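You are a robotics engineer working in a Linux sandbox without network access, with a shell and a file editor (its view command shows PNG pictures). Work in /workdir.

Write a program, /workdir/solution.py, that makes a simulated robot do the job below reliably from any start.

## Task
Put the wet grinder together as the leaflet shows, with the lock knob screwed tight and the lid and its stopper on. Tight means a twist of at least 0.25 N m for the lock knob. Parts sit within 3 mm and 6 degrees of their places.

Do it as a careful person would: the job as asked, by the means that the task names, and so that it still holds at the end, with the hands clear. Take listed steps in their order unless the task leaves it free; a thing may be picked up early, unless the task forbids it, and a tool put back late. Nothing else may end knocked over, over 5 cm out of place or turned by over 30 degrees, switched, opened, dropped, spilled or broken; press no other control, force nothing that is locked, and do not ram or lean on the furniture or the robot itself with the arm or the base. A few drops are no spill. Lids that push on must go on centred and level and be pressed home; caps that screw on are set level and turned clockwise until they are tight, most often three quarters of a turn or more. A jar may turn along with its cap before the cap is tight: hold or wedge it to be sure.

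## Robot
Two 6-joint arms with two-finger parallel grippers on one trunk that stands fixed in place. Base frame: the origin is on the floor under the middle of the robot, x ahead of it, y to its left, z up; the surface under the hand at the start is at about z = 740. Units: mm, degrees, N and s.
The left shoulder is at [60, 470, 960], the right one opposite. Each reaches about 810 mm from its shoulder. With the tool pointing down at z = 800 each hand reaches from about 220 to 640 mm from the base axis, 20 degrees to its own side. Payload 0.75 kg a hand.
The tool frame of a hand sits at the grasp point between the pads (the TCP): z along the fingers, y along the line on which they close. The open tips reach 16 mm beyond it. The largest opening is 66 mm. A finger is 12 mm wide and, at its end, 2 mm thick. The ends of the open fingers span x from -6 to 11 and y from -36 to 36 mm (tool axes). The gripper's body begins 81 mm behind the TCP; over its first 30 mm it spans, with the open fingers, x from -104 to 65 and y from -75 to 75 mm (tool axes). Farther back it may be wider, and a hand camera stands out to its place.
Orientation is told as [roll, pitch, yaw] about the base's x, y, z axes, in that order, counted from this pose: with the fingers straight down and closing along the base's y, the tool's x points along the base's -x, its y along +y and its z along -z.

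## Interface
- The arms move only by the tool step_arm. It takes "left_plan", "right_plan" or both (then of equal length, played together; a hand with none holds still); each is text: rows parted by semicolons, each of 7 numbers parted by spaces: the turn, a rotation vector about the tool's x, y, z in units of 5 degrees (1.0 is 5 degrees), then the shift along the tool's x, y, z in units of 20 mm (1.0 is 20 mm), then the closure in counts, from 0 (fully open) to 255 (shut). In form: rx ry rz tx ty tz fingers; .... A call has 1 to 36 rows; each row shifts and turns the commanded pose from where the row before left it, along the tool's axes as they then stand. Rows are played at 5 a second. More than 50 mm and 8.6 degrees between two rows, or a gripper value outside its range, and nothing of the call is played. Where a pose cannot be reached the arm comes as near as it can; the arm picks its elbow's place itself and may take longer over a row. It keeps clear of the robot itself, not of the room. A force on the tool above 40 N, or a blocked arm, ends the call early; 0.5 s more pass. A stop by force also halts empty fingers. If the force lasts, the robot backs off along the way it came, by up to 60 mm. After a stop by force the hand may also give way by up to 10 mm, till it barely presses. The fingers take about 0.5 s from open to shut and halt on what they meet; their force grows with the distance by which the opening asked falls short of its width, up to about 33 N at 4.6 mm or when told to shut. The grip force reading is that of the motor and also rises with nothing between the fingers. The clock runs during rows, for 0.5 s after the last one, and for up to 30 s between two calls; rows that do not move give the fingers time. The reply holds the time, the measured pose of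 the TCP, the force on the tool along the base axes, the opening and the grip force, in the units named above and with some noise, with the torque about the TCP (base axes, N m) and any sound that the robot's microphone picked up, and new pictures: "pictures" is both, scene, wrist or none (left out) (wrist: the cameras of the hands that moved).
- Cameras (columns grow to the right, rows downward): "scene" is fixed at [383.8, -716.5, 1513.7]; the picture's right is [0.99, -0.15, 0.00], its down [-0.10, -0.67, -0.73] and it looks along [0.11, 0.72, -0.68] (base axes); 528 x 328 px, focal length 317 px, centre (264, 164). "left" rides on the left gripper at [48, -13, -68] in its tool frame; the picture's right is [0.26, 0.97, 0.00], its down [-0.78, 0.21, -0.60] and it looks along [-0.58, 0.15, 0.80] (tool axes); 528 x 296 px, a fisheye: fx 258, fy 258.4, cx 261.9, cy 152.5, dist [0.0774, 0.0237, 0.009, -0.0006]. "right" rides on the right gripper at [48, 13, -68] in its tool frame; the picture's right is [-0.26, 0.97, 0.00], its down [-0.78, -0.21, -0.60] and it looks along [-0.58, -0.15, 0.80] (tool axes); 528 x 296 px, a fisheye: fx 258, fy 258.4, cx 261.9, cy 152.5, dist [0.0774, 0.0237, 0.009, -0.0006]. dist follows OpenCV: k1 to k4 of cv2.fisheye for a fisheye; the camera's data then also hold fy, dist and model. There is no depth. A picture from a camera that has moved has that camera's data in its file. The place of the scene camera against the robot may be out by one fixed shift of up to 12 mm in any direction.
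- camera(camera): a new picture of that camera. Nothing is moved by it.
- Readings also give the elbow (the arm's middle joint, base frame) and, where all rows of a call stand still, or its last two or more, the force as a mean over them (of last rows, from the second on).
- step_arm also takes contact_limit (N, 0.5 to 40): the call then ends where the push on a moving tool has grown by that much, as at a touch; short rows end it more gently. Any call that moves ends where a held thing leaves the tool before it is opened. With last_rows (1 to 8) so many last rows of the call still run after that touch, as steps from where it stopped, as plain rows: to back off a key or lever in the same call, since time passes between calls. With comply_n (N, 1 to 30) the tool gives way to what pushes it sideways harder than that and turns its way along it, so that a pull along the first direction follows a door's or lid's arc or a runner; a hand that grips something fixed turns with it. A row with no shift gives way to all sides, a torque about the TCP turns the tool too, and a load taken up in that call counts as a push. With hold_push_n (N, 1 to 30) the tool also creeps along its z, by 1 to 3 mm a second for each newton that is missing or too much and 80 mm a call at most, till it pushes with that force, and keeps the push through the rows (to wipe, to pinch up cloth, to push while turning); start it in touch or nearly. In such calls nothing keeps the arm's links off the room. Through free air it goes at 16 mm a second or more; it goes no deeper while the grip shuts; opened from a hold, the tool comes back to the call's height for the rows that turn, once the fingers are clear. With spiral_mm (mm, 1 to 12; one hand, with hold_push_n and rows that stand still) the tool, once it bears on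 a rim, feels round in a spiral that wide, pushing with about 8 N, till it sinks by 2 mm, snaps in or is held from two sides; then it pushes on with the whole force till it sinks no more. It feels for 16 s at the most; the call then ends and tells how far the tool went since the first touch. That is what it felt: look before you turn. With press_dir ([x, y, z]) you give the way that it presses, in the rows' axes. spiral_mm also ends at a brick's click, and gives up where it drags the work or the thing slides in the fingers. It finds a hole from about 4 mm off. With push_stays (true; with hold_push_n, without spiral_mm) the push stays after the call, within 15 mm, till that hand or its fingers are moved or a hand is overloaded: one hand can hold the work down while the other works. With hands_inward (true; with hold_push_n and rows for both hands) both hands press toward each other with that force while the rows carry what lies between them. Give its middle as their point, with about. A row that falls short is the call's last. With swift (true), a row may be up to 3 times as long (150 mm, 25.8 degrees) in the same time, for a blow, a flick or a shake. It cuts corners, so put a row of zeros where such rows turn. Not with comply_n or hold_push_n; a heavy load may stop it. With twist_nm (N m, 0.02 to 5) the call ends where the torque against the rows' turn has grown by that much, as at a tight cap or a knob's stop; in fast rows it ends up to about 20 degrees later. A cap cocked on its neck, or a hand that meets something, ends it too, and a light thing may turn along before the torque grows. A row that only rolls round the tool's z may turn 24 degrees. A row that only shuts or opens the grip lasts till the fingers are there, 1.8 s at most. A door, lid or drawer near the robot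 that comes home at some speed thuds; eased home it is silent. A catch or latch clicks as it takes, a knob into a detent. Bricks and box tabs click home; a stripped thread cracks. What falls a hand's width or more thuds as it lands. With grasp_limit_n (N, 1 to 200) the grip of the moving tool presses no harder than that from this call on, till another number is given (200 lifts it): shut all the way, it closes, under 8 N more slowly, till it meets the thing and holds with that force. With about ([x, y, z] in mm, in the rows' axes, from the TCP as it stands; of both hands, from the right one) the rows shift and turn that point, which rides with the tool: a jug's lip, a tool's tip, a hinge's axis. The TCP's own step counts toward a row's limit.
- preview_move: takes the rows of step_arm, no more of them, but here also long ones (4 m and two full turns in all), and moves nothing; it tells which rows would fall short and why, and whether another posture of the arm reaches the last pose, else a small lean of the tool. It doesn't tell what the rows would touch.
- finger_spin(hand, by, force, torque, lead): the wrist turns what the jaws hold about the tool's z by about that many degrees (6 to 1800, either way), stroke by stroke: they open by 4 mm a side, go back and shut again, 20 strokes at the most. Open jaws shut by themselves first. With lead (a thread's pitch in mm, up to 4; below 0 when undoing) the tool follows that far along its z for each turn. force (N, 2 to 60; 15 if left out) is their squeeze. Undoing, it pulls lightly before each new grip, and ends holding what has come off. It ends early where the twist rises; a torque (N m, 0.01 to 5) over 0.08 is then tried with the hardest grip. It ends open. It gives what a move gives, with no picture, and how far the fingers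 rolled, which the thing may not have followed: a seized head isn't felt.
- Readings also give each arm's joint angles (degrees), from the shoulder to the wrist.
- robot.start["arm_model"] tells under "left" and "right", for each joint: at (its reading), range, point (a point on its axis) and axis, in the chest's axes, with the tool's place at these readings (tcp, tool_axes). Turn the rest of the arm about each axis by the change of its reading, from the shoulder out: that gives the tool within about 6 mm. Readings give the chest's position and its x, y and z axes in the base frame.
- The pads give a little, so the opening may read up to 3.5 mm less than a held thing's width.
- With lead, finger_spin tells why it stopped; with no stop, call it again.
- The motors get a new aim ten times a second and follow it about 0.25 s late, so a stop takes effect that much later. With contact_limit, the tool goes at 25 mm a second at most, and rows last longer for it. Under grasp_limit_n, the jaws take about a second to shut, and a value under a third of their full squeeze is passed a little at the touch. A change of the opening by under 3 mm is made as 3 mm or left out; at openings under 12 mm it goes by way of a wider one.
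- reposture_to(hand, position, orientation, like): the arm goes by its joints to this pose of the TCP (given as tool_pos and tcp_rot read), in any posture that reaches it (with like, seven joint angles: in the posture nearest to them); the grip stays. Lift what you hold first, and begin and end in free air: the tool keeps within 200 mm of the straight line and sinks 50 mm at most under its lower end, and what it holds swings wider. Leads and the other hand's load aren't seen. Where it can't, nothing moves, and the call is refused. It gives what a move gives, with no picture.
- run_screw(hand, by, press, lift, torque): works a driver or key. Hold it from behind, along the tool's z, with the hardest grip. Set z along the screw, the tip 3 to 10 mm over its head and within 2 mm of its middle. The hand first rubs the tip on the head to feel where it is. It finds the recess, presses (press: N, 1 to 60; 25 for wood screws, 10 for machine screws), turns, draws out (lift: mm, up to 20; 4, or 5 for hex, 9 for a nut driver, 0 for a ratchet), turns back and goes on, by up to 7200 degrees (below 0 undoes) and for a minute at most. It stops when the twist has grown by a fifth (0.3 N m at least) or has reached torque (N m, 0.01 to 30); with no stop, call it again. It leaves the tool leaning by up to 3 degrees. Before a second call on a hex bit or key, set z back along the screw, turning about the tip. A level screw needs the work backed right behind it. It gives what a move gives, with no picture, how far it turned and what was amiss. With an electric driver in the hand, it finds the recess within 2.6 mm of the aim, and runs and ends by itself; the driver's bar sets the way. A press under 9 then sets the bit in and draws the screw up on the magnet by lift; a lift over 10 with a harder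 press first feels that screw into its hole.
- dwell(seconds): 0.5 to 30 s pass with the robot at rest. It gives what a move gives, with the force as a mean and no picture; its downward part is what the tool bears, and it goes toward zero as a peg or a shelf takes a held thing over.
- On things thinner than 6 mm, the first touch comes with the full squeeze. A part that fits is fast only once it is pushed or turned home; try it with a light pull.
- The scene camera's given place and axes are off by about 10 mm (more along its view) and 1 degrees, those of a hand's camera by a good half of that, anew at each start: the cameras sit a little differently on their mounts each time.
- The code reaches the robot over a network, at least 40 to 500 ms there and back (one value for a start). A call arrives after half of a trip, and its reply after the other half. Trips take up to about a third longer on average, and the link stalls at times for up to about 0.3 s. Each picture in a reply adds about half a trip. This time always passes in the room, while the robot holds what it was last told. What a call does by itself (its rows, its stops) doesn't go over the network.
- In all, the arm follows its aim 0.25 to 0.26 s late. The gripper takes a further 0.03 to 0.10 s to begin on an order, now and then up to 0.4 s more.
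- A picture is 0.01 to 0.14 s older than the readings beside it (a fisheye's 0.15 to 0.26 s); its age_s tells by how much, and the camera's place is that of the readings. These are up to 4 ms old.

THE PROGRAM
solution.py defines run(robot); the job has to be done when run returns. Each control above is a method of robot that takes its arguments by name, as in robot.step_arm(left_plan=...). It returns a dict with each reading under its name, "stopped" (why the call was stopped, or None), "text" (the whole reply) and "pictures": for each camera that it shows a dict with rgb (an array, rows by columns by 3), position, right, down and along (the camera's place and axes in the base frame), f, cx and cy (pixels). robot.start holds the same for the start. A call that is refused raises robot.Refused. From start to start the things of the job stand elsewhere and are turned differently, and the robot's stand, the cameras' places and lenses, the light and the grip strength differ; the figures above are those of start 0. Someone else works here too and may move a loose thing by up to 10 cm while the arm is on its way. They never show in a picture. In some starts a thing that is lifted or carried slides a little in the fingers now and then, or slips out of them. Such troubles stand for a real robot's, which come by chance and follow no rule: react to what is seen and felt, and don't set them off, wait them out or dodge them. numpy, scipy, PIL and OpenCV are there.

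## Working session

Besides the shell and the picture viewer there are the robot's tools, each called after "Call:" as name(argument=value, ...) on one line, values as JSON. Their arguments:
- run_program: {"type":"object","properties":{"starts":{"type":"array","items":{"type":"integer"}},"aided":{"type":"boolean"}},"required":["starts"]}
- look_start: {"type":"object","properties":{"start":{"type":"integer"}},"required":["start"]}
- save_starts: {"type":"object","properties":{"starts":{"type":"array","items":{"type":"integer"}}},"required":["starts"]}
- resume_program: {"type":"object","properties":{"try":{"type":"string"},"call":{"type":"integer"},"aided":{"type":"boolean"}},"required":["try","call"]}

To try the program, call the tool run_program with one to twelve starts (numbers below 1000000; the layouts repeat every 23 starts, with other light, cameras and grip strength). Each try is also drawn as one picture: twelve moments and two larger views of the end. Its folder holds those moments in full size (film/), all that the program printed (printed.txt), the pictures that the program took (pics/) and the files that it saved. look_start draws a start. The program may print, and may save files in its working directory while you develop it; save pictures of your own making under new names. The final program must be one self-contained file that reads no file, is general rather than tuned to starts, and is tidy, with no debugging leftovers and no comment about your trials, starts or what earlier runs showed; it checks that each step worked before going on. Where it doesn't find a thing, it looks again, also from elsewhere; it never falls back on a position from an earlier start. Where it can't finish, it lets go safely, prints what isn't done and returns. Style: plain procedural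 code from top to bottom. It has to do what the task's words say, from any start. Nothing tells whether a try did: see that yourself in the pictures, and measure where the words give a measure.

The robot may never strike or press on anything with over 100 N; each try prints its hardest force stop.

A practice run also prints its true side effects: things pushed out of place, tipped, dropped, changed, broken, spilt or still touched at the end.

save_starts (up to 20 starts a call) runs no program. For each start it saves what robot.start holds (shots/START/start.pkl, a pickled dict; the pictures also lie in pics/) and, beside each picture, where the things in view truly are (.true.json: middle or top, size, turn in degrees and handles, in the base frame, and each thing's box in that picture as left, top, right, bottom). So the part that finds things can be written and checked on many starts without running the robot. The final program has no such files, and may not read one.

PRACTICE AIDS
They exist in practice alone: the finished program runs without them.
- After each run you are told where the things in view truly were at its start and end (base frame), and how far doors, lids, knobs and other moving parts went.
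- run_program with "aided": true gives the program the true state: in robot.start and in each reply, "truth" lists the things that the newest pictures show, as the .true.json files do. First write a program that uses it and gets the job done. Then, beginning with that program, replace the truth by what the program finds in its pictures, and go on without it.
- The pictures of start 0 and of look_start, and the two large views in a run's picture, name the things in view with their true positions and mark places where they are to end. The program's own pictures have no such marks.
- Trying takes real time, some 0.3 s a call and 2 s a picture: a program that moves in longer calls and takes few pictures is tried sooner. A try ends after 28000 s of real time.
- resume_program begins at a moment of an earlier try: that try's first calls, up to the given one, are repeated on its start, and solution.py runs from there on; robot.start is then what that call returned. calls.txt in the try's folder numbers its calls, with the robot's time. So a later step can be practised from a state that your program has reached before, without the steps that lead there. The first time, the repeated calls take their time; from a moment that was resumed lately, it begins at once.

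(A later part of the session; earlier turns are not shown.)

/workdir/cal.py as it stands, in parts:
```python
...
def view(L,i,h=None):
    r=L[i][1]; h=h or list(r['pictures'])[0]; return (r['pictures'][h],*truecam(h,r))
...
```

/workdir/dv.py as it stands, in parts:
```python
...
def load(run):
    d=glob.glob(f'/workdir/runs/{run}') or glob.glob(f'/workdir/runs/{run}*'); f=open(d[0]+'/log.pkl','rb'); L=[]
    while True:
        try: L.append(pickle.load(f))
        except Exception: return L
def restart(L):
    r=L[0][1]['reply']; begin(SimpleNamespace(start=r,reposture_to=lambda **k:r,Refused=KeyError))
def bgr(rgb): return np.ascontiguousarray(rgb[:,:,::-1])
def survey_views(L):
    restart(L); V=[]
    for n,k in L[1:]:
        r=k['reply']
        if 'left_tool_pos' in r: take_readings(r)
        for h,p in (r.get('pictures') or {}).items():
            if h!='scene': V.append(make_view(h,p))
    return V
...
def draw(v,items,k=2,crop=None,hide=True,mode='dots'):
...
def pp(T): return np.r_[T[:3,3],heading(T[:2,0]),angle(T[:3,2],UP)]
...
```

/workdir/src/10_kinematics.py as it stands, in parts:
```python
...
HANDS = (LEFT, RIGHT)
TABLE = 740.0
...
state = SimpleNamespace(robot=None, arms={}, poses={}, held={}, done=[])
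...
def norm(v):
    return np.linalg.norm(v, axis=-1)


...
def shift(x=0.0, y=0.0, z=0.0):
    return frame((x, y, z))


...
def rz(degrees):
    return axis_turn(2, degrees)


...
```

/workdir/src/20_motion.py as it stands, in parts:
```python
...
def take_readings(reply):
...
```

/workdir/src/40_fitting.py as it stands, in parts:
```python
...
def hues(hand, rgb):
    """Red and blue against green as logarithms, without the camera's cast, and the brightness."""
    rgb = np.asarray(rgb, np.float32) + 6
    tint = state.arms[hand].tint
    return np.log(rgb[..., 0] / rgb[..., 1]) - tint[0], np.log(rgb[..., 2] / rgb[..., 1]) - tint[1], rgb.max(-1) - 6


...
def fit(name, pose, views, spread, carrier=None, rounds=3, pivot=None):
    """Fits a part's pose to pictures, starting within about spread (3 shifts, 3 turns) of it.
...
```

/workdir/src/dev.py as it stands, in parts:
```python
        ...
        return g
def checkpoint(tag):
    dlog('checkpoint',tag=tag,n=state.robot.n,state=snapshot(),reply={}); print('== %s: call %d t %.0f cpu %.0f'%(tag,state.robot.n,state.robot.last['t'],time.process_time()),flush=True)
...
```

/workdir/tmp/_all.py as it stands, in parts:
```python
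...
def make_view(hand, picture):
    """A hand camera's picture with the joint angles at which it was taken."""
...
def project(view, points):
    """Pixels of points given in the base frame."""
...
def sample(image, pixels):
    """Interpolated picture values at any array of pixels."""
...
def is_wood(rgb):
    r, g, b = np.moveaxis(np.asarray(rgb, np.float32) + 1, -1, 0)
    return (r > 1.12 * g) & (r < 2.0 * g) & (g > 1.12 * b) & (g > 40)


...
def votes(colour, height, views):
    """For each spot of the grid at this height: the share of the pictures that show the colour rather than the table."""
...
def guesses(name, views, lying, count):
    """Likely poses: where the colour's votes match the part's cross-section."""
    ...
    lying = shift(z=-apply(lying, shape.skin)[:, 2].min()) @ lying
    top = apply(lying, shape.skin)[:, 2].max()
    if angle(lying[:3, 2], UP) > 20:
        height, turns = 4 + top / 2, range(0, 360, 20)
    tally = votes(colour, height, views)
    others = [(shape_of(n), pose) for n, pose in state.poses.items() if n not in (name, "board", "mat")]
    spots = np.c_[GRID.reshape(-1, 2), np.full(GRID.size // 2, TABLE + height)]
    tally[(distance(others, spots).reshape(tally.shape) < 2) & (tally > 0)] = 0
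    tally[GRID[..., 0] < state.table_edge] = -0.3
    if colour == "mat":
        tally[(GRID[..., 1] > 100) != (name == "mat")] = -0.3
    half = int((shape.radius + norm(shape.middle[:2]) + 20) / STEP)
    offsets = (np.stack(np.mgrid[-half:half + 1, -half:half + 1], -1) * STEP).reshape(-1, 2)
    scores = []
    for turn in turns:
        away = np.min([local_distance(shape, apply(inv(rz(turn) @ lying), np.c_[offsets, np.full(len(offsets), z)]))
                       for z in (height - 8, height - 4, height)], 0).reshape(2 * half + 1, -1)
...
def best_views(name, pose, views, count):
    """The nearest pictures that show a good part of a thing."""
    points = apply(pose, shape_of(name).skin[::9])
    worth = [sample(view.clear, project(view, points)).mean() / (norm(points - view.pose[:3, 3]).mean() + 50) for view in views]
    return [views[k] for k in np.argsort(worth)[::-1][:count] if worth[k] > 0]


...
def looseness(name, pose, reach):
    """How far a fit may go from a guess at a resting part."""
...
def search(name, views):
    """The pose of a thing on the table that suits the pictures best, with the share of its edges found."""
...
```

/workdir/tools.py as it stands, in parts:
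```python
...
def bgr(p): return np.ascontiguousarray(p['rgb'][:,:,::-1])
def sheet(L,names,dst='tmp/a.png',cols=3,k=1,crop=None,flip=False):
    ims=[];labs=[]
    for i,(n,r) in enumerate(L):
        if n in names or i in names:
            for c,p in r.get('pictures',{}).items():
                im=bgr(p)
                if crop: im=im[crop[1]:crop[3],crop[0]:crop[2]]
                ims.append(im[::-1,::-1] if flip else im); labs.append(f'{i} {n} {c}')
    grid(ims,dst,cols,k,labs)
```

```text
truly, at the end (base frame, mm): grinder base middle [479.0, 102.0, 875.0], turned -94.0 degrees; grinder drum middle [381.0, 450.0, 795.0], turned 103.0 degrees; roller holder middle [570.0, -124.0, 779.0], turned 52.0 degrees; stone roller middle [419.0, -137.0, 782.0], turned -90.0 degrees; batter wiper middle [390.0, -368.0, 785.0], turned -90.0 degrees; stone roller middle [419.0, -242.0, 782.0], turned -90.0 degrees; batter wiper middle [450.0, -368.0, 785.0], turned -90.0 degrees; pressure plate middle [679.0, -182.0, 748.0], turned -67.0 degrees; buffer ring middle [742.0, -285.0, 746.0], turned 118.0 degrees; grinder lid middle [679.0, 484.0, 791.0], turned 72.0 degrees; lid stopper middle [502.0, -261.0, 763.0], turned 76.0 degrees; lock knob middle [728.0, -397.0, 752.0], turned -47.0 degrees; draining board middle [490.0, -260.0, 751.0], turned -90.0 degrees; draining board middle [510.0, 410.0, 744.0], turned -90.0 degrees
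   [28] calibrate 0.80
   [28] search board [ 494.5 -259.5  739.3   -0.2    0.6] 0.27
   [28] search mat [517.9 410.4 739.9   0.2   0.3] 0.18
   [28] search leaflet [787.4  -0.6 742.4   9.7   0.6] 0.49
   [28] search base [486.  101.4 740.1  -4.3   0.3] 0.47
   [28] search drum [391.4 450.6 748.   -0.    0.4] 0.59
   [28] search lid [689.  480.9 748.4  -0.    3.4] 0.36
   [28] search roller 1 [ 422.6 -249.9  782.6   89.8    0.2] 0.46
   [28] search roller 2 [ 422.8 -144.9  783.1   90.     0.1] 0.45
   [28] search wiper 1 [ 394.  -328.8  747.8  -90.2    0. ] 0.51
   [28] search wiper 2 [ 454.1 -328.8  747.8  -90.1    0. ] 0.58
   [28] search holder [ 574.  -124.7  749.2   51.1    1.3] 0.41
   [28] search plate [ 684.  -182.5  740.8    0.     0. ] 0.55
   [28] search stopper [ 506.2 -260.8  748.    -0.     0.2] 0.53
   [28] search knob [ 731.4 -397.4  739.6   14.9    0. ] 0.49
   [28] search ring [ 746.6 -285.6  740.1   -0.     0. ] 0.58
== stock: call 28 t 57 cpu 33
[486.  101.4 740.1  85.7   0.3]

start 11: the program ran to its end; ended at 62 s after 28 calls; force stops 0; side effects: none; picture: runs/012_start11/film.png
truly, at the start (base frame, mm): grinder base middle [494.0, 72.0, 875.0], turned -90.0 degrees; grinder drum middle [379.0, 378.0, 795.0], turned 47.0 degrees; roller holder middle [573.0, -186.0, 779.0], turned -149.0 degrees; stone roller middle [418.0, -129.0, 782.0], turned -90.0 degrees; batter wiper middle [389.0, -359.0, 785.0], turned -90.0 degrees; stone roller middle [417.0, -234.0, 782.0], turned -90.0 degrees; batter wiper middle [449.0, -360.0, 785.0], turned -90.0 degrees; pressure plate middle [682.0, -253.0, 748.0], turned 50.0 degrees; buffer ring middle [646.0, -86.0, 746.0], turned 164.0 degrees; grinder lid middle [649.0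, 400.0, 792.0], turned 92.0 degrees; lid stopper middle [507.0, -297.0, 763.0], turned 90.0 degrees; lock knob middle [697.0, -370.0, 752.0], turned -160.0 degrees; draining board middle [528.0, 395.0, 744.0], turned -88.0 degrees; draining board middle [489.0, -252.0, 751.0], turned -90.0 degrees
truly, at the end (base frame, mm): grinder base middle [494.0, 72.0, 875.0], turned -90.0 degrees; grinder drum middle [379.0, 378.0, 795.0], turned 47.0 degrees; roller holder middle [573.0, -186.0, 779.0], turned -149.0 degrees; stone roller middle [418.0, -129.0, 782.0], turned -90.0 degrees; batter wiper middle [389.0, -359.0, 785.0], turned -90.0 degrees; stone roller middle [417.0, -234.0, 782.0], turned -90.0 degrees; batter wiper middle [449.0, -360.0, 785.0], turned -90.0 degrees; pressure plate middle [682.0, -253.0, 748.0], turned 50.0 degrees; buffer ring middle [646.0, -86.0, 746.0], turned 164.0 degrees; grinder lid middle [649.0, 400.0, 792.0], turned 92.0 degrees; lid stopper middle [507.0, -297.0, 763.0], turned 90.0 degrees; lock knob middle [697.0, -370.0, 752.0], turned -160.0 degrees; draining board middle [489.0, -252.0, 751.0], turned -90.0 degrees; draining board middle [528.0, 395.0, 744.0], turned -88.0 degrees
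   [28] calibrate 0.84
   [28] search board [ 488.  -251.9  739.2   -0.7    0.5] 0.22
   [28] search mat [532.3 394.3 739.4   2.    0.4] 0.28
   [28] search leaflet [780.6 -14.2 743.1   8.9   0.7] 0.50
   [28] search base [496.8  71.4 739.8  -1.1   0.1] 0.43
   [28] search drum [381.8 378.1 748.4   0.    0.2] 0.66
   [28] search lid [651.8 398.8 748.3  -0.    0.2] 0.46
   [28] search roller 1 [ 416.3 -242.1  781.9   89.6    0. ] 0.41
   [28] search roller 2 [ 417.3 -137.4  782.2   89.3    0.1] 0.42
   [28] search wiper 1 [ 387.3 -320.7  747.6  -90.6    0.1] 0.52
   [28] search wiper 2 [ 447.5 -321.3  747.8  -90.5    0.3] 0.52
   [28] search holder [ 572.2 -187.4  748.4   30.7    0.1] 0.44
   [28] search plate [ 681.8 -254.5  740.4   -0.     0.2] 0.58
   [28] search stopper [ 505.4 -298.   747.8    0.     0.1] 0.52
   [28] search knob [ 695.4 -371.2  739.8   19.8    0. ] 0.48
   [28] search ring [646.3 -86.9 740.1  -0.    0. ] 0.65
== stock: call 28 t 61 cpu 34
[496.8  71.4 739.8  88.9   0.1]

start 12: the program ran to its end; ended at 55 s after 28 calls; force stops 0; side effects: none; picture: runs/012_start12/film.png
truly, at the start (base frame, mm): grinder base middle [486.0, 53.0, 875.0], turned -86.0 degrees; grinder drum middle [381.0, 407.0, 795.0], turned 103.0 degrees; roller holder middle [643.0, -137.0, 776.0], turned -117.0 degrees; stone roller middle [419.0, -137.0, 782.0], turned -90.0 degrees; batter wiper middle [390.0, -368.0, 785.0], turned -90.0 degrees; stone roller middle [419.0, -242.0, 782.0], turned -90.0 degrees; batter wiper middle [450.0, -368.0, 785.0], turned -90.0 degrees; pressure plate middle [628.0, -243.0, 755.0], turned -36.0 degrees; buffer ring middle [552.0, -310.0, 754.0], turned -147.0 degrees; grinder lid middle [678.0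, 459.0, 791.0], turned -81.0 degrees; lid stopper middle [533.0, -166.0, 763.0], turned -57.0 degrees; lock knob middle [577.0, -407.0, 760.0], turned 23.0 degrees; draining board middle [490.0, -260.0, 751.0], turned -90.0 degrees; draining board middle [507.0, 378.0, 744.0], turned -88.0 degrees
truly, at the end (base frame, mm): grinder base middle [486.0, 53.0, 875.0], turned -86.0 degrees; grinder drum middle [381.0, 407.0, 795.0], turned 103.0 degrees; roller holder middle [643.0, -137.0, 776.0], turned -117.0 degrees; stone roller middle [419.0, -137.0, 782.0], turned -90.0 degrees; batter wiper middle [390.0, -368.0, 785.0], turned -90.0 degrees; stone roller middle [419.0, -242.0, 782.0], turned -90.0 degrees; batter wiper middle [450.0, -368.0, 785.0], turned -90.0 degrees; pressure plate middle [628.0, -243.0, 755.0], turned -36.0 degrees; buffer ring middle [552.0, -310.0, 754.0], turned -147.0 degrees; grinder lid middle [678.0, 459.0, 791.0], turned -81.0 degrees; lid stopper middle [533.0, -166.0, 763.0], turned -57.0 degrees; lock knob middle [577.0, -407.0, 760.0], turned 23.0 degrees; draining board middle [490.0, -260.0, 751.0], turned -90.0 degrees; draining board middle [507.0, 378.0, 744.0], turned -88.0 degrees
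truly, parts that move: second window handle turns from 0 (shut) to 90 (open) degrees: 0 at the start, 0 to 0 on the way, 0 at the end
   [28] calibrate 0.81
   [28] search board [ 479.6 -259.1  738.5   -0.4    0.7] 0.29
   [28] search mat [498.6 378.  740.1   1.7   0.4] 0.26
   [28] search leaflet [803.7  29.3 743.7   4.5   0.3] 0.56
   [28] search base [478.3  53.7 739.4   3.4   0.3] 0.48
   [28] search drum [374.1 406.4 747.8   0.    0.1] 0.65
   [28] search lid [672.4 455.3 747.3  -0.    3.3] 0.36
   [28] search roller 1 [ 407.5 -249.8  782.1   89.6    0. ] 0.43
   [28] search roller 2 [ 408.  -144.9  782.7   89.7    0.1] 0.42
   [28] search wiper 1 [ 378.5 -328.1  747.7  -90.3    0.1] 0.52
   [28] search wiper 2 [ 438.5 -328.5  747.5  -90.3    0.1] 0.58
   [28] search holder [ 627.4 -137.8  745.9   63.     9.6] 0.45
   [28] search plate [ 614.9 -242.9  747.7    0.    15.5] 0.60
   [28] search stopper [ 522.4 -166.1  747.8   -0.     0.2] 0.56
   [28] search knob [ 565.3 -406.9  747.1   22.5    0.8] 0.61
   [28] search ring [ 540.5 -309.7  748.     0.     0. ] 0.61
== stock: call 28 t 55 cpu 38
[478.3  53.7 739.4  93.4   0.3]

start 13: the program ran to its end; ended at 59 s after 28 calls; force stops 0; side effects: none; picture: runs/012_start13/film.png
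truly, at the start (base frame, mm): grinder base middle [472.0, 78.0, 875.0], turned -84.0 degrees; grinder drum middle [371.0, 356.0, 795.0], turned 82.0 degrees; roller holder middle [632.0, -243.0, 777.0], turned -173.0 degrees; stone roller middle [414.0, -131.0, 782.0], turned -92.0 degrees; batter wiper middle [379.0, -361.0, 785.0], turned -92.0 degrees; stone roller middle [411.0, -236.0, 782.0], turned -92.0 degrees; batter wiper middle [439.0, -363.0, 785.0], turned -92.0 degrees; pressure plate middle [693.0, -135.0, 748.0], turned 101.0 degrees; buffer ring middle [505.0, -93.0, 754.0], turned -41.0 degrees; grinder lid middle [698.0, 485.0, 791.0], turned -24.0 degrees; lid stopper middle [519.0, -286.0, 763.0], turned -46.0 degrees; lock knob middle [500.0, -393.0, 760.0], turned 0.0 degrees; draining board middle [524.0, 395.0, 744.0], turned -88.0 degrees; draining board middle [482.0, -257.0, 751.0], turned -92.0 degrees
truly, at the end (base frame, mm): grinder base middle [529.0, 80.0, 875.0], turned -85.0 degrees; grinder drum middle [371.0, 356.0, 795.0], turned 82.0 degrees; roller holder middle [632.0, -243.0, 777.0], turned -173.0 degrees; stone roller middle [414.0, -131.0, 782.0], turned -92.0 degrees; batter wiper middle [379.0, -361.0, 785.0], turned -92.0 degrees; stone roller middle [411.0, -236.0, 782.0], turned -92.0 degrees; batter wiper middle [439.0, -363.0, 785.0], turned -92.0 degrees; pressure plate middle [693.0, -135.0, 748.0], turned 101.0 degrees; buffer ring middle [505.0, -93.0, 754.0], turned -41.0 degrees; grinder lid middle [698.0, 485.0, 791.0], turned -24.0 degrees; lid stopper middle [519.0, -286.0, 763.0], turned -46.0 degrees; lock knob middle [500.0, -393.0, 760.0], turned 0.0 degrees; draining board middle [482.0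, -257.0, 751.0], turned -92.0 degrees; draining board middle [524.0, 395.0, 744.0], turned -88.0 degrees
   [28] calibrate 0.83
   [28] search board [ 478.9 -257.1  739.3   -1.8    0.8] 0.27
   [28] search mat [522.4 394.  739.5   2.    0.2] 0.26
   [28] search leaflet [799.4   3.8 741.6  -7.2   0.7] 0.53
   [28] search base [528.2  79.2 739.5   5.2   0.1] 0.31
   [28] search drum [368.9 355.2 748.5  -0.    0.4] 0.65
   [28] search lid [695.3 481.3 748.   -0.1   6.1] 0.41
   [28] search roller 1 [ 407.2 -245.9  782.1   88.1    0.3] 0.45
   [28] search roller 2 [ 410.4 -141.2  782.2   88.3    0.1] 0.50
   [28] search wiper 1 [ 376.4 -323.7  747.7  -91.7    0.1] 0.58
   [28] search wiper 2 [ 436.6 -325.5  747.9  -91.7    0.1] 0.60
   [28] search holder [ 622.1 -244.7  746.7    6.5   11. ] 0.44
   [28] search plate [ 690.7 -136.4  740.3   -0.     0.2] 0.57
   [28] search stopper [ 515.7 -287.3  747.7    0.     0.1] 0.54
   [28] search knob [ 496.3 -394.5  748.1    0.7    0. ] 0.46
   [28] search ring [501.7 -94.4 747.9  -0.    0.7] 0.62
   [28] search base [528.2  79.2 739.5   5.2   0.1] 0.31
== stock: call 28 t 58 cpu 39
[528.2  79.2 739.5  95.2   0.1]

start 16: the program crashed; ended at 606 s after 188 calls; force stops 0; side effects: none; picture: runs/012_start16/film.png
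truly, at the start (base frame, mm): grinder base middle [497.0, 77.0, 875.0], turned -4.0 degrees; grinder drum middle [371.0, 434.0, 795.0], turned 3.0 degrees; roller holder middle [592.0, -134.0, 779.0], turned -56.0 degrees; stone roller middle [419.0, -137.0, 782.0], turned -90.0 degrees; batter wiper middle [390.0, -368.0, 785.0], turned -90.0 degrees; stone roller middle [419.0, -242.0, 782.0], turned -90.0 degrees; batter wiper middle [450.0, -368.0, 785.0], turned -90.0 degrees; pressure plate middle [648.0, -232.0, 753.0], turned -11.0 degrees; buffer ring middle [731.0, -365.0, 746.0], turned 110.0 degrees; grinder lid middle [632.0, 353.0, 792.0], turned 90.0 degrees; lid stopper middle [535.0, -257.0, 763.0], turned -169.0 degrees; lock knob middle [573.0, -367.0, 760.0], turned -91.0 degrees; draining board middle [490.0, -260.0, 751.0], turned -90.0 degrees
truly, at the end (base frame, mm): grinder base middle [567.0, 77.0, 875.0], turned -6.0 degrees; grinder drum middle [371.0, 434.0, 795.0], turned 3.0 degrees; roller holder middle [592.0, -134.0, 779.0], turned -56.0 degrees; stone roller middle [419.0, -137.0, 782.0], turned -90.0 degrees; batter wiper middle [390.0, -368.0, 785.0], turned -90.0 degrees; stone roller middle [419.0, -242.0, 782.0], turned -90.0 degrees; batter wiper middle [450.0, -368.0, 785.0], turned -90.0 degrees; pressure plate middle [648.0, -232.0, 753.0], turned -11.0 degrees; buffer ring middle [731.0, -365.0, 746.0], turned 110.0 degrees; grinder lid middle [632.0, 353.0, 792.0], turned 90.0 degrees; lid stopper middle [535.0, -257.0, 763.0], turned -169.0 degrees; lock knob middle [573.0, -367.0, 760.0], turned -91.0 degrees; draining board middle [510.0, 354.0, 744.0], turned -90.0 degrees; draining board middle [490.0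, -260.0, 751.0], turned -90.0 degrees; wet grinder leaflet middle [902.0, -56.0, 873.0], turned -93.0 degrees
   [28] calibrate 0.83
   [28] search board [ 491.5 -260.   739.1    0.1    0.4] 0.25
   [28] search mat [509.4 353.  739.9  -0.2   0.4] 0.29
   [28] search leaflet [809.  -53.  742.7  -3.3   0.6] 0.54
   [28] search base [567.   77.9 740.1  -5.5   0.1] 0.26
   [28] search drum [369.9 432.2 748.9  -0.    0.3] 0.64
   [28] search lid [632.6 352.8 749.4  -0.    0.5] 0.48
   [28] search roller 1 [ 419.3 -251.6  781.9   90.     0.1] 0.42
   [28] search roller 2 [ 419.1 -146.6  782.    90.4    0. ] 0.44
   [28] search wiper 1 [ 391.3 -330.4  747.5  -89.9    0.1] 0.51
   [28] search wiper 2 [ 451.3 -330.2  747.8  -89.9    0.2] 0.56
   [28] search holder [805.7 -31.2 740.1 119.8   0. ] 0.16
   [28] search plate [ 647.8 -233.   745.5   -0.1    9.6] 0.61
   [28] search stopper [ 536.  -258.4  747.8   -0.     0.2] 0.54
   [28] search knob [ 574.5 -368.1  747.9   27.9    0. ] 0.64
   [28] search ring [ 732.5 -366.1  740.3   -0.     0. ] 0.70
   [28] search base [567.   77.9 740.   -5.5   0.1] 0.26
   [34] search base [567.6  77.3 740.   84.3   0.3] 0.44
   [34] search holder [816.1 -29.9 740.2  63.9   0. ] 0.15
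   [41] search holder [813.9 -42.8 740.2  16.8   0.1] 0.12
   [78] search holder [808.5  30.3 739.8  16.    0.1] 0.10
   [115] search holder [ 251.8 -407.8  740.  -176.2    0. ] 0.03
   [152] search holder [808.6  31.5 740.  101.9   0. ] 0.12
Traceback (most recent call last):
  File "solution.py", line 1492, in run
    take_stock()
    ~~~~~~~~~~^^
  File "solution.py", line 1454, in take_stock
    find(name, views)
    ~~~~^^^^^^^^^^^^^
  File "solution.py", line 1436, in find
    raise Trouble("the %s was not found" % name)
<run_path>.Trouble: the holder was not found

start 17: the program ran to its end; ended at 110 s after 34 calls; force stops 0; side effects: none; picture: runs/012_start17/film.png
truly, at the start (base frame, mm): grinder base middle [534.0, 142.0, 875.0], turned -101.0 degrees; grinder drum middle [392.0, 437.0, 795.0], turned 93.0 degrees; roller holder middle [611.0, -111.0, 779.0], turned 2.0 degrees; stone roller middle [419.0, -87.0, 782.0], turned -90.0 degrees; batter wiper middle [390.0, -318.0, 785.0], turned -90.0 degrees; stone roller middle [419.0, -192.0, 782.0], turned -90.0 degrees; batter wiper middle [450.0, -318.0, 785.0], turned -90.0 degrees; pressure plate middle [599.0, -193.0, 756.0], turned -175.0 degrees; buffer ring middle [713.0, -233.0, 746.0], turned 38.0 degrees; grinder lid middle [634.0, 452.0, 792.0], turned 93.0 degrees; lid stopper middle [501.0, -183.0, 763.0], turned 121.0 degrees; lock knob middle [516.0, -357.0, 760.0], turned 152.0 degrees; draining board middle [512.0, 444.0, 744.0], turned -87.0 degrees; draining board middle [490.0, -210.0, 751.0], turned -90.0 degrees
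truly, at the end (base frame, mm): grinder base middle [611.0, 126.0, 875.0], turned -100.0 degrees; grinder drum middle [392.0, 437.0, 795.0], turned 93.0 degrees; roller holder middle [611.0, -111.0, 779.0], turned 2.0 degrees; stone roller middle [419.0, -87.0, 782.0], turned -90.0 degrees; batter wiper middle [390.0, -318.0, 785.0], turned -90.0 degrees; stone roller middle [419.0, -192.0, 782.0], turned -90.0 degrees; batter wiper middle [450.0, -318.0, 785.0], turned -90.0 degrees; pressure plate middle [599.0, -193.0, 756.0], turned -175.0 degrees; buffer ring middle [713.0, -233.0, 746.0], turned 38.0 degrees; grinder lid middle [634.0, 452.0, 792.0], turned 93.0 degrees; lid stopper middle [501.0, -183.0, 763.0], turned 121.0 degrees; lock knob middle [516.0, -357.0, 760.0], turned 152.0 degrees; draining board middle [490.0, -210.0, 751.0], turned -90.0 degrees; wet grinder leaflet middle [878.0, 49.0, 873.0], turned -84.0 degrees; draining board middle [512.0, 444.0, 744.0], turned -87.0 degrees
   [28] calibrate 0.80
   [28] search board [ 491.6 -208.3  739.4    0.2    0.7] 0.18
   [28] search mat [510.4 445.5 739.6   3.7   0.3] 0.16
   [28] search leaflet [782.9  39.9 742.3   6.3   0.8] 0.43
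   [28] search base [611.1 126.7 739.6  79.1   0.2] 0.30
   [28] search drum [389.9 437.4 747.5   0.    0.3] 0.65
   [28] search lid [630.7 453.3 748.3   0.    0.1] 0.50
   [28] search roller 1 [ 419.6 -199.2  781.9   90.3    0.2] 0.42
   [28] search roller 2 [419.2 -94.5 781.9  90.    0.1] 0.44
   [28] search wiper 1 [ 391.5 -278.2  747.   -89.8    0.1] 0.55
   [28] search wiper 2 [ 451.6 -277.8  747.3  -89.7    0.1] 0.56
   [28] search holder [ 611.4 -109.8  748.6    1.7    0.7] 0.45
   [28] search plate [ 600.3 -191.5  748.3    0.     1. ] 0.57
   [28] search stopper [ 502.  -181.9  747.8   -0.     0.2] 0.55
   [28] search knob [ 517.9 -355.5  747.8   34.     0.7] 0.51
   [28] search ring [ 714.5 -230.6  740.    -0.     0. ] 0.69
   [28] search base [611.2 126.7 739.6  79.1   0.1] 0.30
   [34] search base [611.1 126.6 739.1  79.6   0.2] 0.46
== stock: call 34 t 109 cpu 44
[611.1 126.6 739.1  79.6   0.2]

start 18: the program ran to its end; ended at 503 s after 144 calls; force stops 0; side effects: none; picture: runs/012_start18/film.png
truly, at the start (base frame, mm): grinder base middle [496.0, 92.0, 875.0], turned -93.0 degrees; grinder drum middle [386.0, 393.0, 795.0], turned 171.0 degrees; roller holder middle [575.0, -140.0, 779.0], turned -90.0 degrees; stone roller middle [419.0, -137.0, 782.0], turned -90.0 degrees; batter wiper middle [390.0, -368.0, 785.0], turned -90.0 degrees; stone roller middle [419.0, -242.0, 782.0], turned -90.0 degrees; batter wiper middle [450.0, -368.0, 785.0], turned -90.0 degrees; pressure plate middle [694.0, -161.0, 748.0], turned -176.0 degrees; buffer ring middle [591.0, -274.0, 754.0], turned 106.0 degrees; grinder lid middle [646.0, 450.0, 792.0], turned 175.0 degrees; lid stopper middle [530.0, -346.0, 763.0], turned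 -84.0 degrees; lock knob middle [606.0, -373.0, 760.0], turned -76.0 degrees; draining board middle [490.0, -260.0, 751.0], turned -90.0 degrees; draining board middle [515.0, 381.0, 744.0], turned -87.0 degrees
truly, at the end (base frame, mm): grinder base middle [571.0, 34.0, 875.0], turned -93.0 degrees; grinder drum middle [386.0, 393.0, 795.0], turned 171.0 degrees; roller holder middle [575.0, -140.0, 779.0], turned -90.0 degrees; stone roller middle [419.0, -137.0, 782.0], turned -90.0 degrees; batter wiper middle [390.0, -368.0, 785.0], turned -90.0 degrees; stone roller middle [419.0, -242.0, 782.0], turned -90.0 degrees; batter wiper middle [450.0, -368.0, 785.0], turned -90.0 degrees; pressure plate middle [694.0, -161.0, 748.0], turned -176.0 degrees; buffer ring middle [591.0, -274.0, 754.0], turned 106.0 degrees; grinder lid middle [646.0, 450.0, 792.0], turned 175.0 degrees; lid stopper middle [530.0, -346.0, 763.0], turned -84.0 degrees; lock knob middle [606.0, -373.0, 760.0], turned -76.0 degrees; draining board middle [490.0, -260.0, 751.0], turned -90.0 degrees; draining board middle [515.0, 381.0, 744.0], turned -87.0 degrees; wet grinder leaflet middle [903.0, 30.0, 873.0], turned -88.0 degrees
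   [28] calibrate 0.84
   [28] search board [ 485.6 -258.   738.4   -0.2    0.5] 0.22
   [28] search mat [509.8 383.6 740.1   2.9   0.1] 0.22
   [28] search leaflet [803.6  27.  741.7   1.1   0.6] 0.51
   [28] search base [393.2 395.7 739.8  -0.1   0.1] 0.10
   [28] search drum [644.3 455.5 749.4   0.    2.6] 0.20
   [28] search lid [643.2 451.1 747.9   0.    0.2] 0.50
   [28] search roller 1 [ 413.5 -248.5  781.7   89.7    0.2] 0.45
   [28] search roller 2 [ 413.8 -143.5  781.7   89.7    0. ] 0.47
   [28] search wiper 1 [ 385.1 -327.1  747.2  -90.2    0. ] 0.54
   [28] search wiper 2 [ 444.9 -327.3  747.3  -90.2    0.2] 0.58
   [28] search holder [ 570.1 -139.9  748.4   44.3    0.2] 0.24
   [28] search plate [ 689.9 -159.9  740.1   -0.     0.1] 0.51
   [28] search stopper [ 524.9 -344.6  747.2    0.     0.1] 0.59
   [28] search knob [ 600.8 -371.8  747.4   43.3    0.4] 0.62
   [28] search ring [ 586.1 -272.8  747.8   -0.     0. ] 0.60
   [28] search base [589.  -19.8 740.3  45.4   0. ] 0.11
   [64] search base [570.3 105.1 739.6  -1.4   0.4] 0.10
   [100] search base [573.6 110.7 739.5  -5.2   0.1] 0.10
   [137] search base [568.5  35.6 739.4  -2.7   0.1] 0.48
   [137] search drum [382.6 394.3 748.4   0.    0.1] 0.64
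   [137] search holder [ 561.9 -147.4  747.8   32.5    0.1] 0.24
   [144] search holder [ 570.2 -138.9  747.9   89.8    0.2] 0.42
== stock: call 144 t 502 cpu 66
[568.5  35.6 739.4  87.3   0.1]

start 19: the program ran to its end; ended at 57 s after 28 calls; force stops 0; side effects: none; picture: runs/012_start19/film.png
truly, at the start (base frame, mm): grinder base middle [494.0, 112.0, 875.0], turned -89.0 degrees; grinder drum middle [375.0, 420.0, 795.0], turned 114.0 degrees; roller holder middle [680.0, -144.0, 771.0], turned 70.0 degrees; stone roller middle [419.0, -137.0, 782.0], turned -90.0 degrees; batter wiper middle [390.0, -368.0, 785.0], turned -90.0 degrees; stone roller middle [419.0, -242.0, 782.0], turned -90.0 degrees; batter wiper middle [450.0, -368.0, 785.0], turned -90.0 degrees; pressure plate middle [575.0, -240.0, 756.0], turned 90.0 degrees; buffer ring middle [713.0, -270.0, 746.0], turned 163.0 degrees; grinder lid middle [644.0, 421.0, 792.0], turned 89.0 degrees; lid stopper middle [496.0, -164.0, 763.0], turned 65.0 degrees; lock knob middle [540.0, -390.0, 760.0], turned 40.0 degrees; draining board middle [490.0, -260.0, 751.0], turned -90.0 degrees; draining board middle [522.0, 423.0, 744.0], turned -91.0 degrees
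truly, at the end (base frame, mm): grinder base middle [494.0, 112.0, 875.0], turned -89.0 degrees; grinder drum middle [375.0, 420.0, 795.0], turned 114.0 degrees; roller holder middle [680.0, -144.0, 771.0], turned 70.0 degrees; stone roller middle [419.0, -137.0, 782.0], turned -90.0 degrees; batter wiper middle [390.0, -368.0, 785.0], turned -90.0 degrees; stone roller middle [419.0, -242.0, 782.0], turned -90.0 degrees; batter wiper middle [450.0, -368.0, 785.0], turned -90.0 degrees; pressure plate middle [575.0, -240.0, 756.0], turned 90.0 degrees; buffer ring middle [713.0, -270.0, 746.0], turned 163.0 degrees; grinder lid middle [644.0, 421.0, 792.0], turned 89.0 degrees; lid stopper middle [496.0, -164.0, 763.0], turned 65.0 degrees; lock knob middle [540.0, -390.0, 760.0], turned 40.0 degrees; draining board middle [490.0, -260.0, 751.0], turned -90.0 degrees; draining board middle [522.0, 423.0, 744.0], turned -91.0 degrees
truly, parts that move: second window handle turns from 0 (shut) to 90 (open) degrees: 0 at the start, 0 to 0 on the way, 0 at the end
   [28] calibrate 0.82
   [28] search board [ 489.5 -263.4  739.    -0.6    0.6] 0.33
   [28] search mat [526.1 418.1 739.7  -1.4   0.2] 0.07
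   [28] search leaflet [813.6  12.7 742.7  -2.7   0.8] 0.53
   [28] search base [496.5 107.6 739.9   0.7   0.1] 0.50
   [28] search drum [378.7 415.6 748.6   0.    0.2] 0.62
   [28] search lid [647.2 414.8 748.4  -0.    0.2] 0.43
   [28] search roller 1 [ 417.3 -253.9  782.3   89.6    0.3] 0.41
   [28] search roller 2 [ 418.1 -149.2  782.4   89.9    0.1] 0.39
   [28] search wiper 1 [ 388.5 -332.2  747.7  -90.4    0.1] 0.51
   [28] search wiper 2 [ 448.5 -332.5  747.8  -90.4    0.2] 0.55
   [28] search holder [ 679.4 -150.4  740.6   68.7    0.2] 0.41
   [28] search plate [ 574.  -244.8  748.6    0.     0.1] 0.59
   [28] search stopper [ 495.3 -168.6  748.1    0.     0.1] 0.52
   [28] search knob [ 537.9 -394.5  748.3   39.7    0. ] 0.54
   [28] search ring [ 711.6 -275.2  740.2    0.     0. ] 0.66
== stock: call 28 t 57 cpu 33
[496.5 107.6 739.9  90.7   0.1]

start 20: the program ran to its end; ended at 66 s after 28 calls; force stops 0; side effects: none; picture: runs/012_start20/film.png
truly, at the start (base frame, mm): grinder base middle [521.0, 85.0, 875.0], turned -79.0 degrees; grinder drum middle [373.0, 425.0, 795.0], turned -166.0 degrees; roller holder middle [686.0, -145.0, 771.0], turned -123.0 degrees; stone roller middle [419.0, -137.0, 782.0], turned -90.0 degrees; batter wiper middle [390.0, -368.0, 785.0], turned -90.0 degrees; stone roller middle [419.0, -242.0, 782.0], turned -90.0 degrees; batter wiper middle [450.0, -368.0, 785.0], turned -90.0 degrees; pressure plate middle [575.0, -240.0, 756.0], turned 90.0 degrees; buffer ring middle [703.0, -275.0, 746.0], turned -48.0 degrees; grinder lid middle [642.0, 434.0, 792.0], turned 95.0 degrees; lid stopper middle [504.0, -339.0, 763.0], turned -160.0 degrees; lock knob middle [698.0, -382.0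, 752.0], turned -1.0 degrees; draining board middle [490.0, -260.0, 751.0], turned -90.0 degrees; draining board middle [520.0, 424.0, 744.0], turned -85.0 degrees
truly, at the end (base frame, mm): grinder base middle [521.0, 85.0, 875.0], turned -79.0 degrees; grinder drum middle [373.0, 425.0, 795.0], turned -166.0 degrees; roller holder middle [686.0, -145.0, 771.0], turned -123.0 degrees; stone roller middle [419.0, -137.0, 782.0], turned -90.0 degrees; batter wiper middle [390.0, -368.0, 785.0], turned -90.0 degrees; stone roller middle [419.0, -242.0, 782.0], turned -90.0 degrees; batter wiper middle [450.0, -368.0, 785.0], turned -90.0 degrees; pressure plate middle [575.0, -240.0, 756.0], turned 90.0 degrees; buffer ring middle [703.0, -275.0, 746.0], turned -48.0 degrees; grinder lid middle [642.0, 434.0, 792.0], turned 95.0 degrees; lid stopper middle [504.0, -339.0, 763.0], turned -160.0 degrees; lock knob middle [698.0, -382.0, 752.0], turned -1.0 degrees; draining board middle [490.0, -260.0, 751.0], turned -90.0 degrees; draining board middle [520.0, 424.0, 744.0], turned -85.0 degrees
   [28] calibrate 0.80
   [28] search board [ 492.7 -261.7  739.3   -0.3    0.4] 0.30
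   [28] search mat [525.5 421.7 739.8   4.8   0.2] 0.17
   [28] search leaflet [806.4 163.1 744.    2.5   0.9] 0.50
   [28] search base [525.5  83.2 739.9  10.8   0.1] 0.41
   [28] search drum [376.5 423.2 748.5  -0.    0.3] 0.61
   [28] search lid [645.2 431.9 748.5  -0.    0.1] 0.43
   [28] search roller 1 [ 420.5 -252.2  782.1   89.9    0.1] 0.43
   [28] search roller 2 [ 420.9 -147.1  782.    89.8    0. ] 0.46
   [28] search wiper 1 [ 392.  -330.7  747.4  -90.1    0.1] 0.54
   [28] search wiper 2 [ 452.1 -330.9  747.8  -90.2    0.1] 0.54
   [28] search holder [ 689.4 -147.6  740.6   57.1    0.5] 0.42
   [28] search plate [ 577.7 -242.4  748.5    0.     0.1] 0.58
   [28] search stopper [ 506.2 -341.1  748.     0.     0.1] 0.53
   [28] search knob [ 701.2 -385.   740.2   -1.1    0. ] 0.46
   [28] search ring [ 706.6 -277.7  740.3    0.     0. ] 0.69
== stock: call 28 t 66 cpu 34
[525.5  83.2 739.9 100.8   0.1]
```

```bash
cd /workdir && cat >> dv.py <<'E'
def session(run,upto=None):
    "views of a run with the state at its first checkpoint (or last picture)"
    L=load(run); restart(L); V=[]; last=None
    for n,k in L[1:]:
        if k.get('state'): last=k['state']
        if n=='checkpoint' and (upto is None or k['tag']==upto): break
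    if last:
        import copy
        for h in HANDS:
            for f in('errors','stand','jaws','tint'): setattr(state.arms[h],f,getattr(last['arms'][h],f))
    for n,k in L[1:]:
        r=k['reply']
        if 'left_tool_pos' in r: take_readings(r)
        for h,p in (r.get('pictures') or {}).items():
            if h!='scene':
                state.held=k['state']['held']; v=make_view(h,p); v.n=k['n']; v.poses=k['state']['poses']; V.append(v)
    state.held={}; state.poses=dict(last['poses']); state.table_edge=last.get('table_edge')
    return L,V
def sheet(ims,cols,name='tmp/a.png',scale=1):
    h=max(i.shape[0] for i in ims); w=max(i.shape[1] for i in ims)
    ims=[np.pad(i,((0,h-i.shape[0]),(0,w-i.shape[1]),(0,0))) for i in ims]; ims+=[np.zeros_like(ims[0])]*(-len(ims)%cols)
    cv2.imwrite(name,cv2.resize(np.vstack([np.hstack(ims[i:i+cols]) for i in range(0,len(ims),cols)]),None,fx=scale,fy=scale,interpolation=cv2.INTER_AREA))
def label(im,t): cv2.putText(im,str(t),(4,16),0,.5,(0,0,0),3); cv2.putText(im,str(t),(4,16),0,.5,(255,255,255),1); return im
E
head -5 runs/012_start9/printed.txt; cat > /tmp/t1.py <<'E'
exec(open('/workdir/dv.py').read())
L,V=session('012_start9')
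for h in HANDS: print(state.arms[h].errors,state.arms[h].tint)
sheet([label(bgr(v.rgb),'%s %d'%(v.hand,v.n)) for v in V[:26][4:22:1] if v.n%4==0][:9],3,scale=.75)
E
OMP_NUM_THREADS=1 python3 /tmp/t1.py
```

```text
   [28] calibrate 0.84
   [28] search board [ 485.4 -263.1  739.1   -0.9    0.6] 0.33
   [28] search mat [0.1 0.2 0.  0.1 0. ] 0.01
   [28] search leaflet [796.3 170.7 741.   -5.5   0.7] 0.47
   [28] search base [513.1 151.7 740.   45.    0.1] 0.08
[ 1.06 -0.06 -0.27 -1.43 -0.86  2.24 -0.29  4.28 -2.85  0.1  -0.29 -0.08 -0.16  0.4  -0.83  0.07  0.13 -0.  ] [-0.16  0.28]
[-1.41  0.24  0.13  2.71  2.09 -1.71  1.49  6.69 -2.61  0.37  0.14 -0.08  0.16 -0.4   1.33  0.23 -0.27 -0.  ] [-0.03  0.03]
```

View /workdir/tmp/a.png

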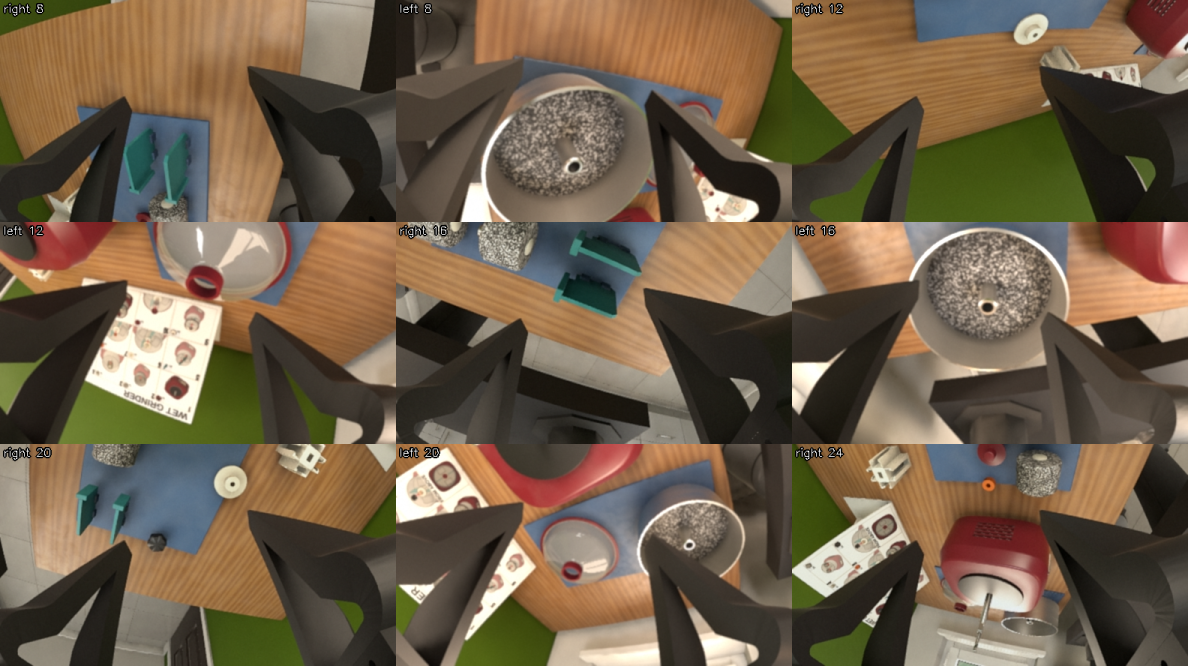

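```bash
cd /workdir && cat > /tmp/ed.py <<'E'
def sub(f,a,b):
    f='/workdir/src/'+f; s=open(f).read(); assert s.count(a)==1,(f,s.count(a),a); open(f,'w').write(s.replace(a,b))
def redef(f,name,new):
    import re
    f='/workdir/src/'+f; s=open(f).read(); m=re.search(r'^def %s\(.*?(?=^\S|\Z)'%name,s,re.S|re.M) 
    i=s.index('\ndef %s('%name)+1; m=re.search(r'\n\n\n(?=\S)|\n*\Z',s[i:]); open(f,'w').write(s[:i]+new.strip('\n')+s[i+m.start():])
E
python3 - <<'E'
exec(open('/tmp/ed.py').read())
redef('40_fitting.py','balance_colours','''
def balance_colours(views):
    """Takes each camera's cast from the commonest hue of the table's wood."""
    spots = np.stack(np.meshgrid(np.arange(280, 780, 8), np.arange(-700, 700, 8), TABLE), -1).reshape(-1, 3)
    for hand in HANDS:
        seen = [(view, project(view, spots)) for view in views if view.hand == hand]
        rgb = np.concatenate([sample(view.rgb, pixels[sample(view.clear, pixels) > 0.9]) for view, pixels in seen])
        off = np.transpose(hues(hand, rgb[is_wood(rgb) & (rgb[:, 0] < 240)])[:2]) - (0.33, -0.47)
        cast = np.zeros(2)
        for width in np.geomspace(0.15, 0.06, 12):
            cast = np.average(off, 0, np.exp(-0.5 * (norm(off - cast) / width) ** 2) + 1e-12)
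        state.arms[hand].tint = state.arms[hand].tint + cast
''')
E
cat > /tmp/t1.py <<'E'
exec(open('/workdir/dv.py').read())
for s in (6,7,9,10,11,12,13,16,17,18,19,20):
    L,V=session('012_start%d'%s); old=[state.arms[h].tint.copy() for h in HANDS]; balance_colours(V[:26]); print(s,*old,'->',*[state.arms[h].tint for h in HANDS])
L,V=session('012_start16'); H=shift(592,-134,748)@rz(-56)
del state.poses['board']; state.poses['board']=search('board',V[:26])[0]
print(fit('holder',H,best_views('holder',H,V[:26],5),looseness('holder',H,6)))
print([[pp(g) for g in p] for p in guesses('holder',V[:26],np.eye(4),3)])
t=votes('cream',45,V[:26]); t2=votes('cream',45,V[-18:])
sheet([cv2.cvtColor(cv2.resize((128+127*x).clip(0,255).astype(np.uint8),None,fx=1.5,fy=1.5),cv2.COLOR_GRAY2BGR) for x in (t,t2)]+[draw(v,[('holder',H)],k=1) for v in best_views('holder',H,V[:26],2)],2)
E
OMP_NUM_THREADS=1 python3 /tmp/t1.py
```

```text
6 [-0.01  0.07] [-0.02  0.03] -> [0.01 0.01] [-0.01 -0.  ]
7 [-0.05  0.09] [-0.03  0.1 ] -> [-0.05  0.09] [-0.02  0.09]
9 [-0.16  0.28] [-0.03  0.03] -> [0.03 0.01] [-0.02  0.01]
10 [0.01 0.09] [-0.03  0.07] -> [0.02 0.07] [-0.02  0.06]
11 [-0.03  0.05] [-0.02  0.07] -> [-0.03  0.04] [-0.02  0.05]
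12 [-0.06  0.07] [-0.05  0.06] -> [-0.06  0.06] [-0.04  0.04]
13 [-0.05  0.08] [-0.06  0.11] -> [-0.05  0.08] [-0.06  0.1 ]
16 [-0.08  0.1 ] [-0.05  0.11] -> [-0.08  0.11] [-0.05  0.09]
17 [-0.02  0.14] [-0.    0.11] -> [-0.02  0.13] [0.   0.09]
18 [-0.03  0.13] [-0.04  0.09] -> [-0.03  0.12] [-0.04  0.08]
19 [0.  0.1] [0.02 0.04] -> [0.02 0.07] [0.03 0.01]
20 [-0.03  0.05] [-0.03  0.04] -> [-0.02  0.04] [-0.02  0.02]
(array([[   0.56,    0.83,   -0.  ,  592.33],
       [  -0.83,    0.56,   -0.  , -135.41],
       [   0.  ,    0.  ,    1.  ,  748.8 ],
       [   0.  ,    0.  ,    0.  ,    1.  ]]), 0.44500940872170835)
[[array([800., -40., 740.,  22.,   0.]), array([804., -40., 740.,  66.,   0.]), array([800., -40., 740.,  44.,   0.]), array([800., -40., 740.,   0.,   0.])], [array([ 792., -164.,  740.,   22.,    0.]), array([ 788., -156.,  740.,    0.,    0.]), array([ 792., -160.,  740.,   44.,    0.]), array([ 792., -164.,  740.,   66.,    0.])], [array([ 608., -128.,  740.,   44.,    0.]), array([ 604., -128.,  740.,   66.,    0.]), array([ 608., -128.,  740.,    0.,    0.]), array([ 600., -132.,  740.,   22.,    0.])]]
```

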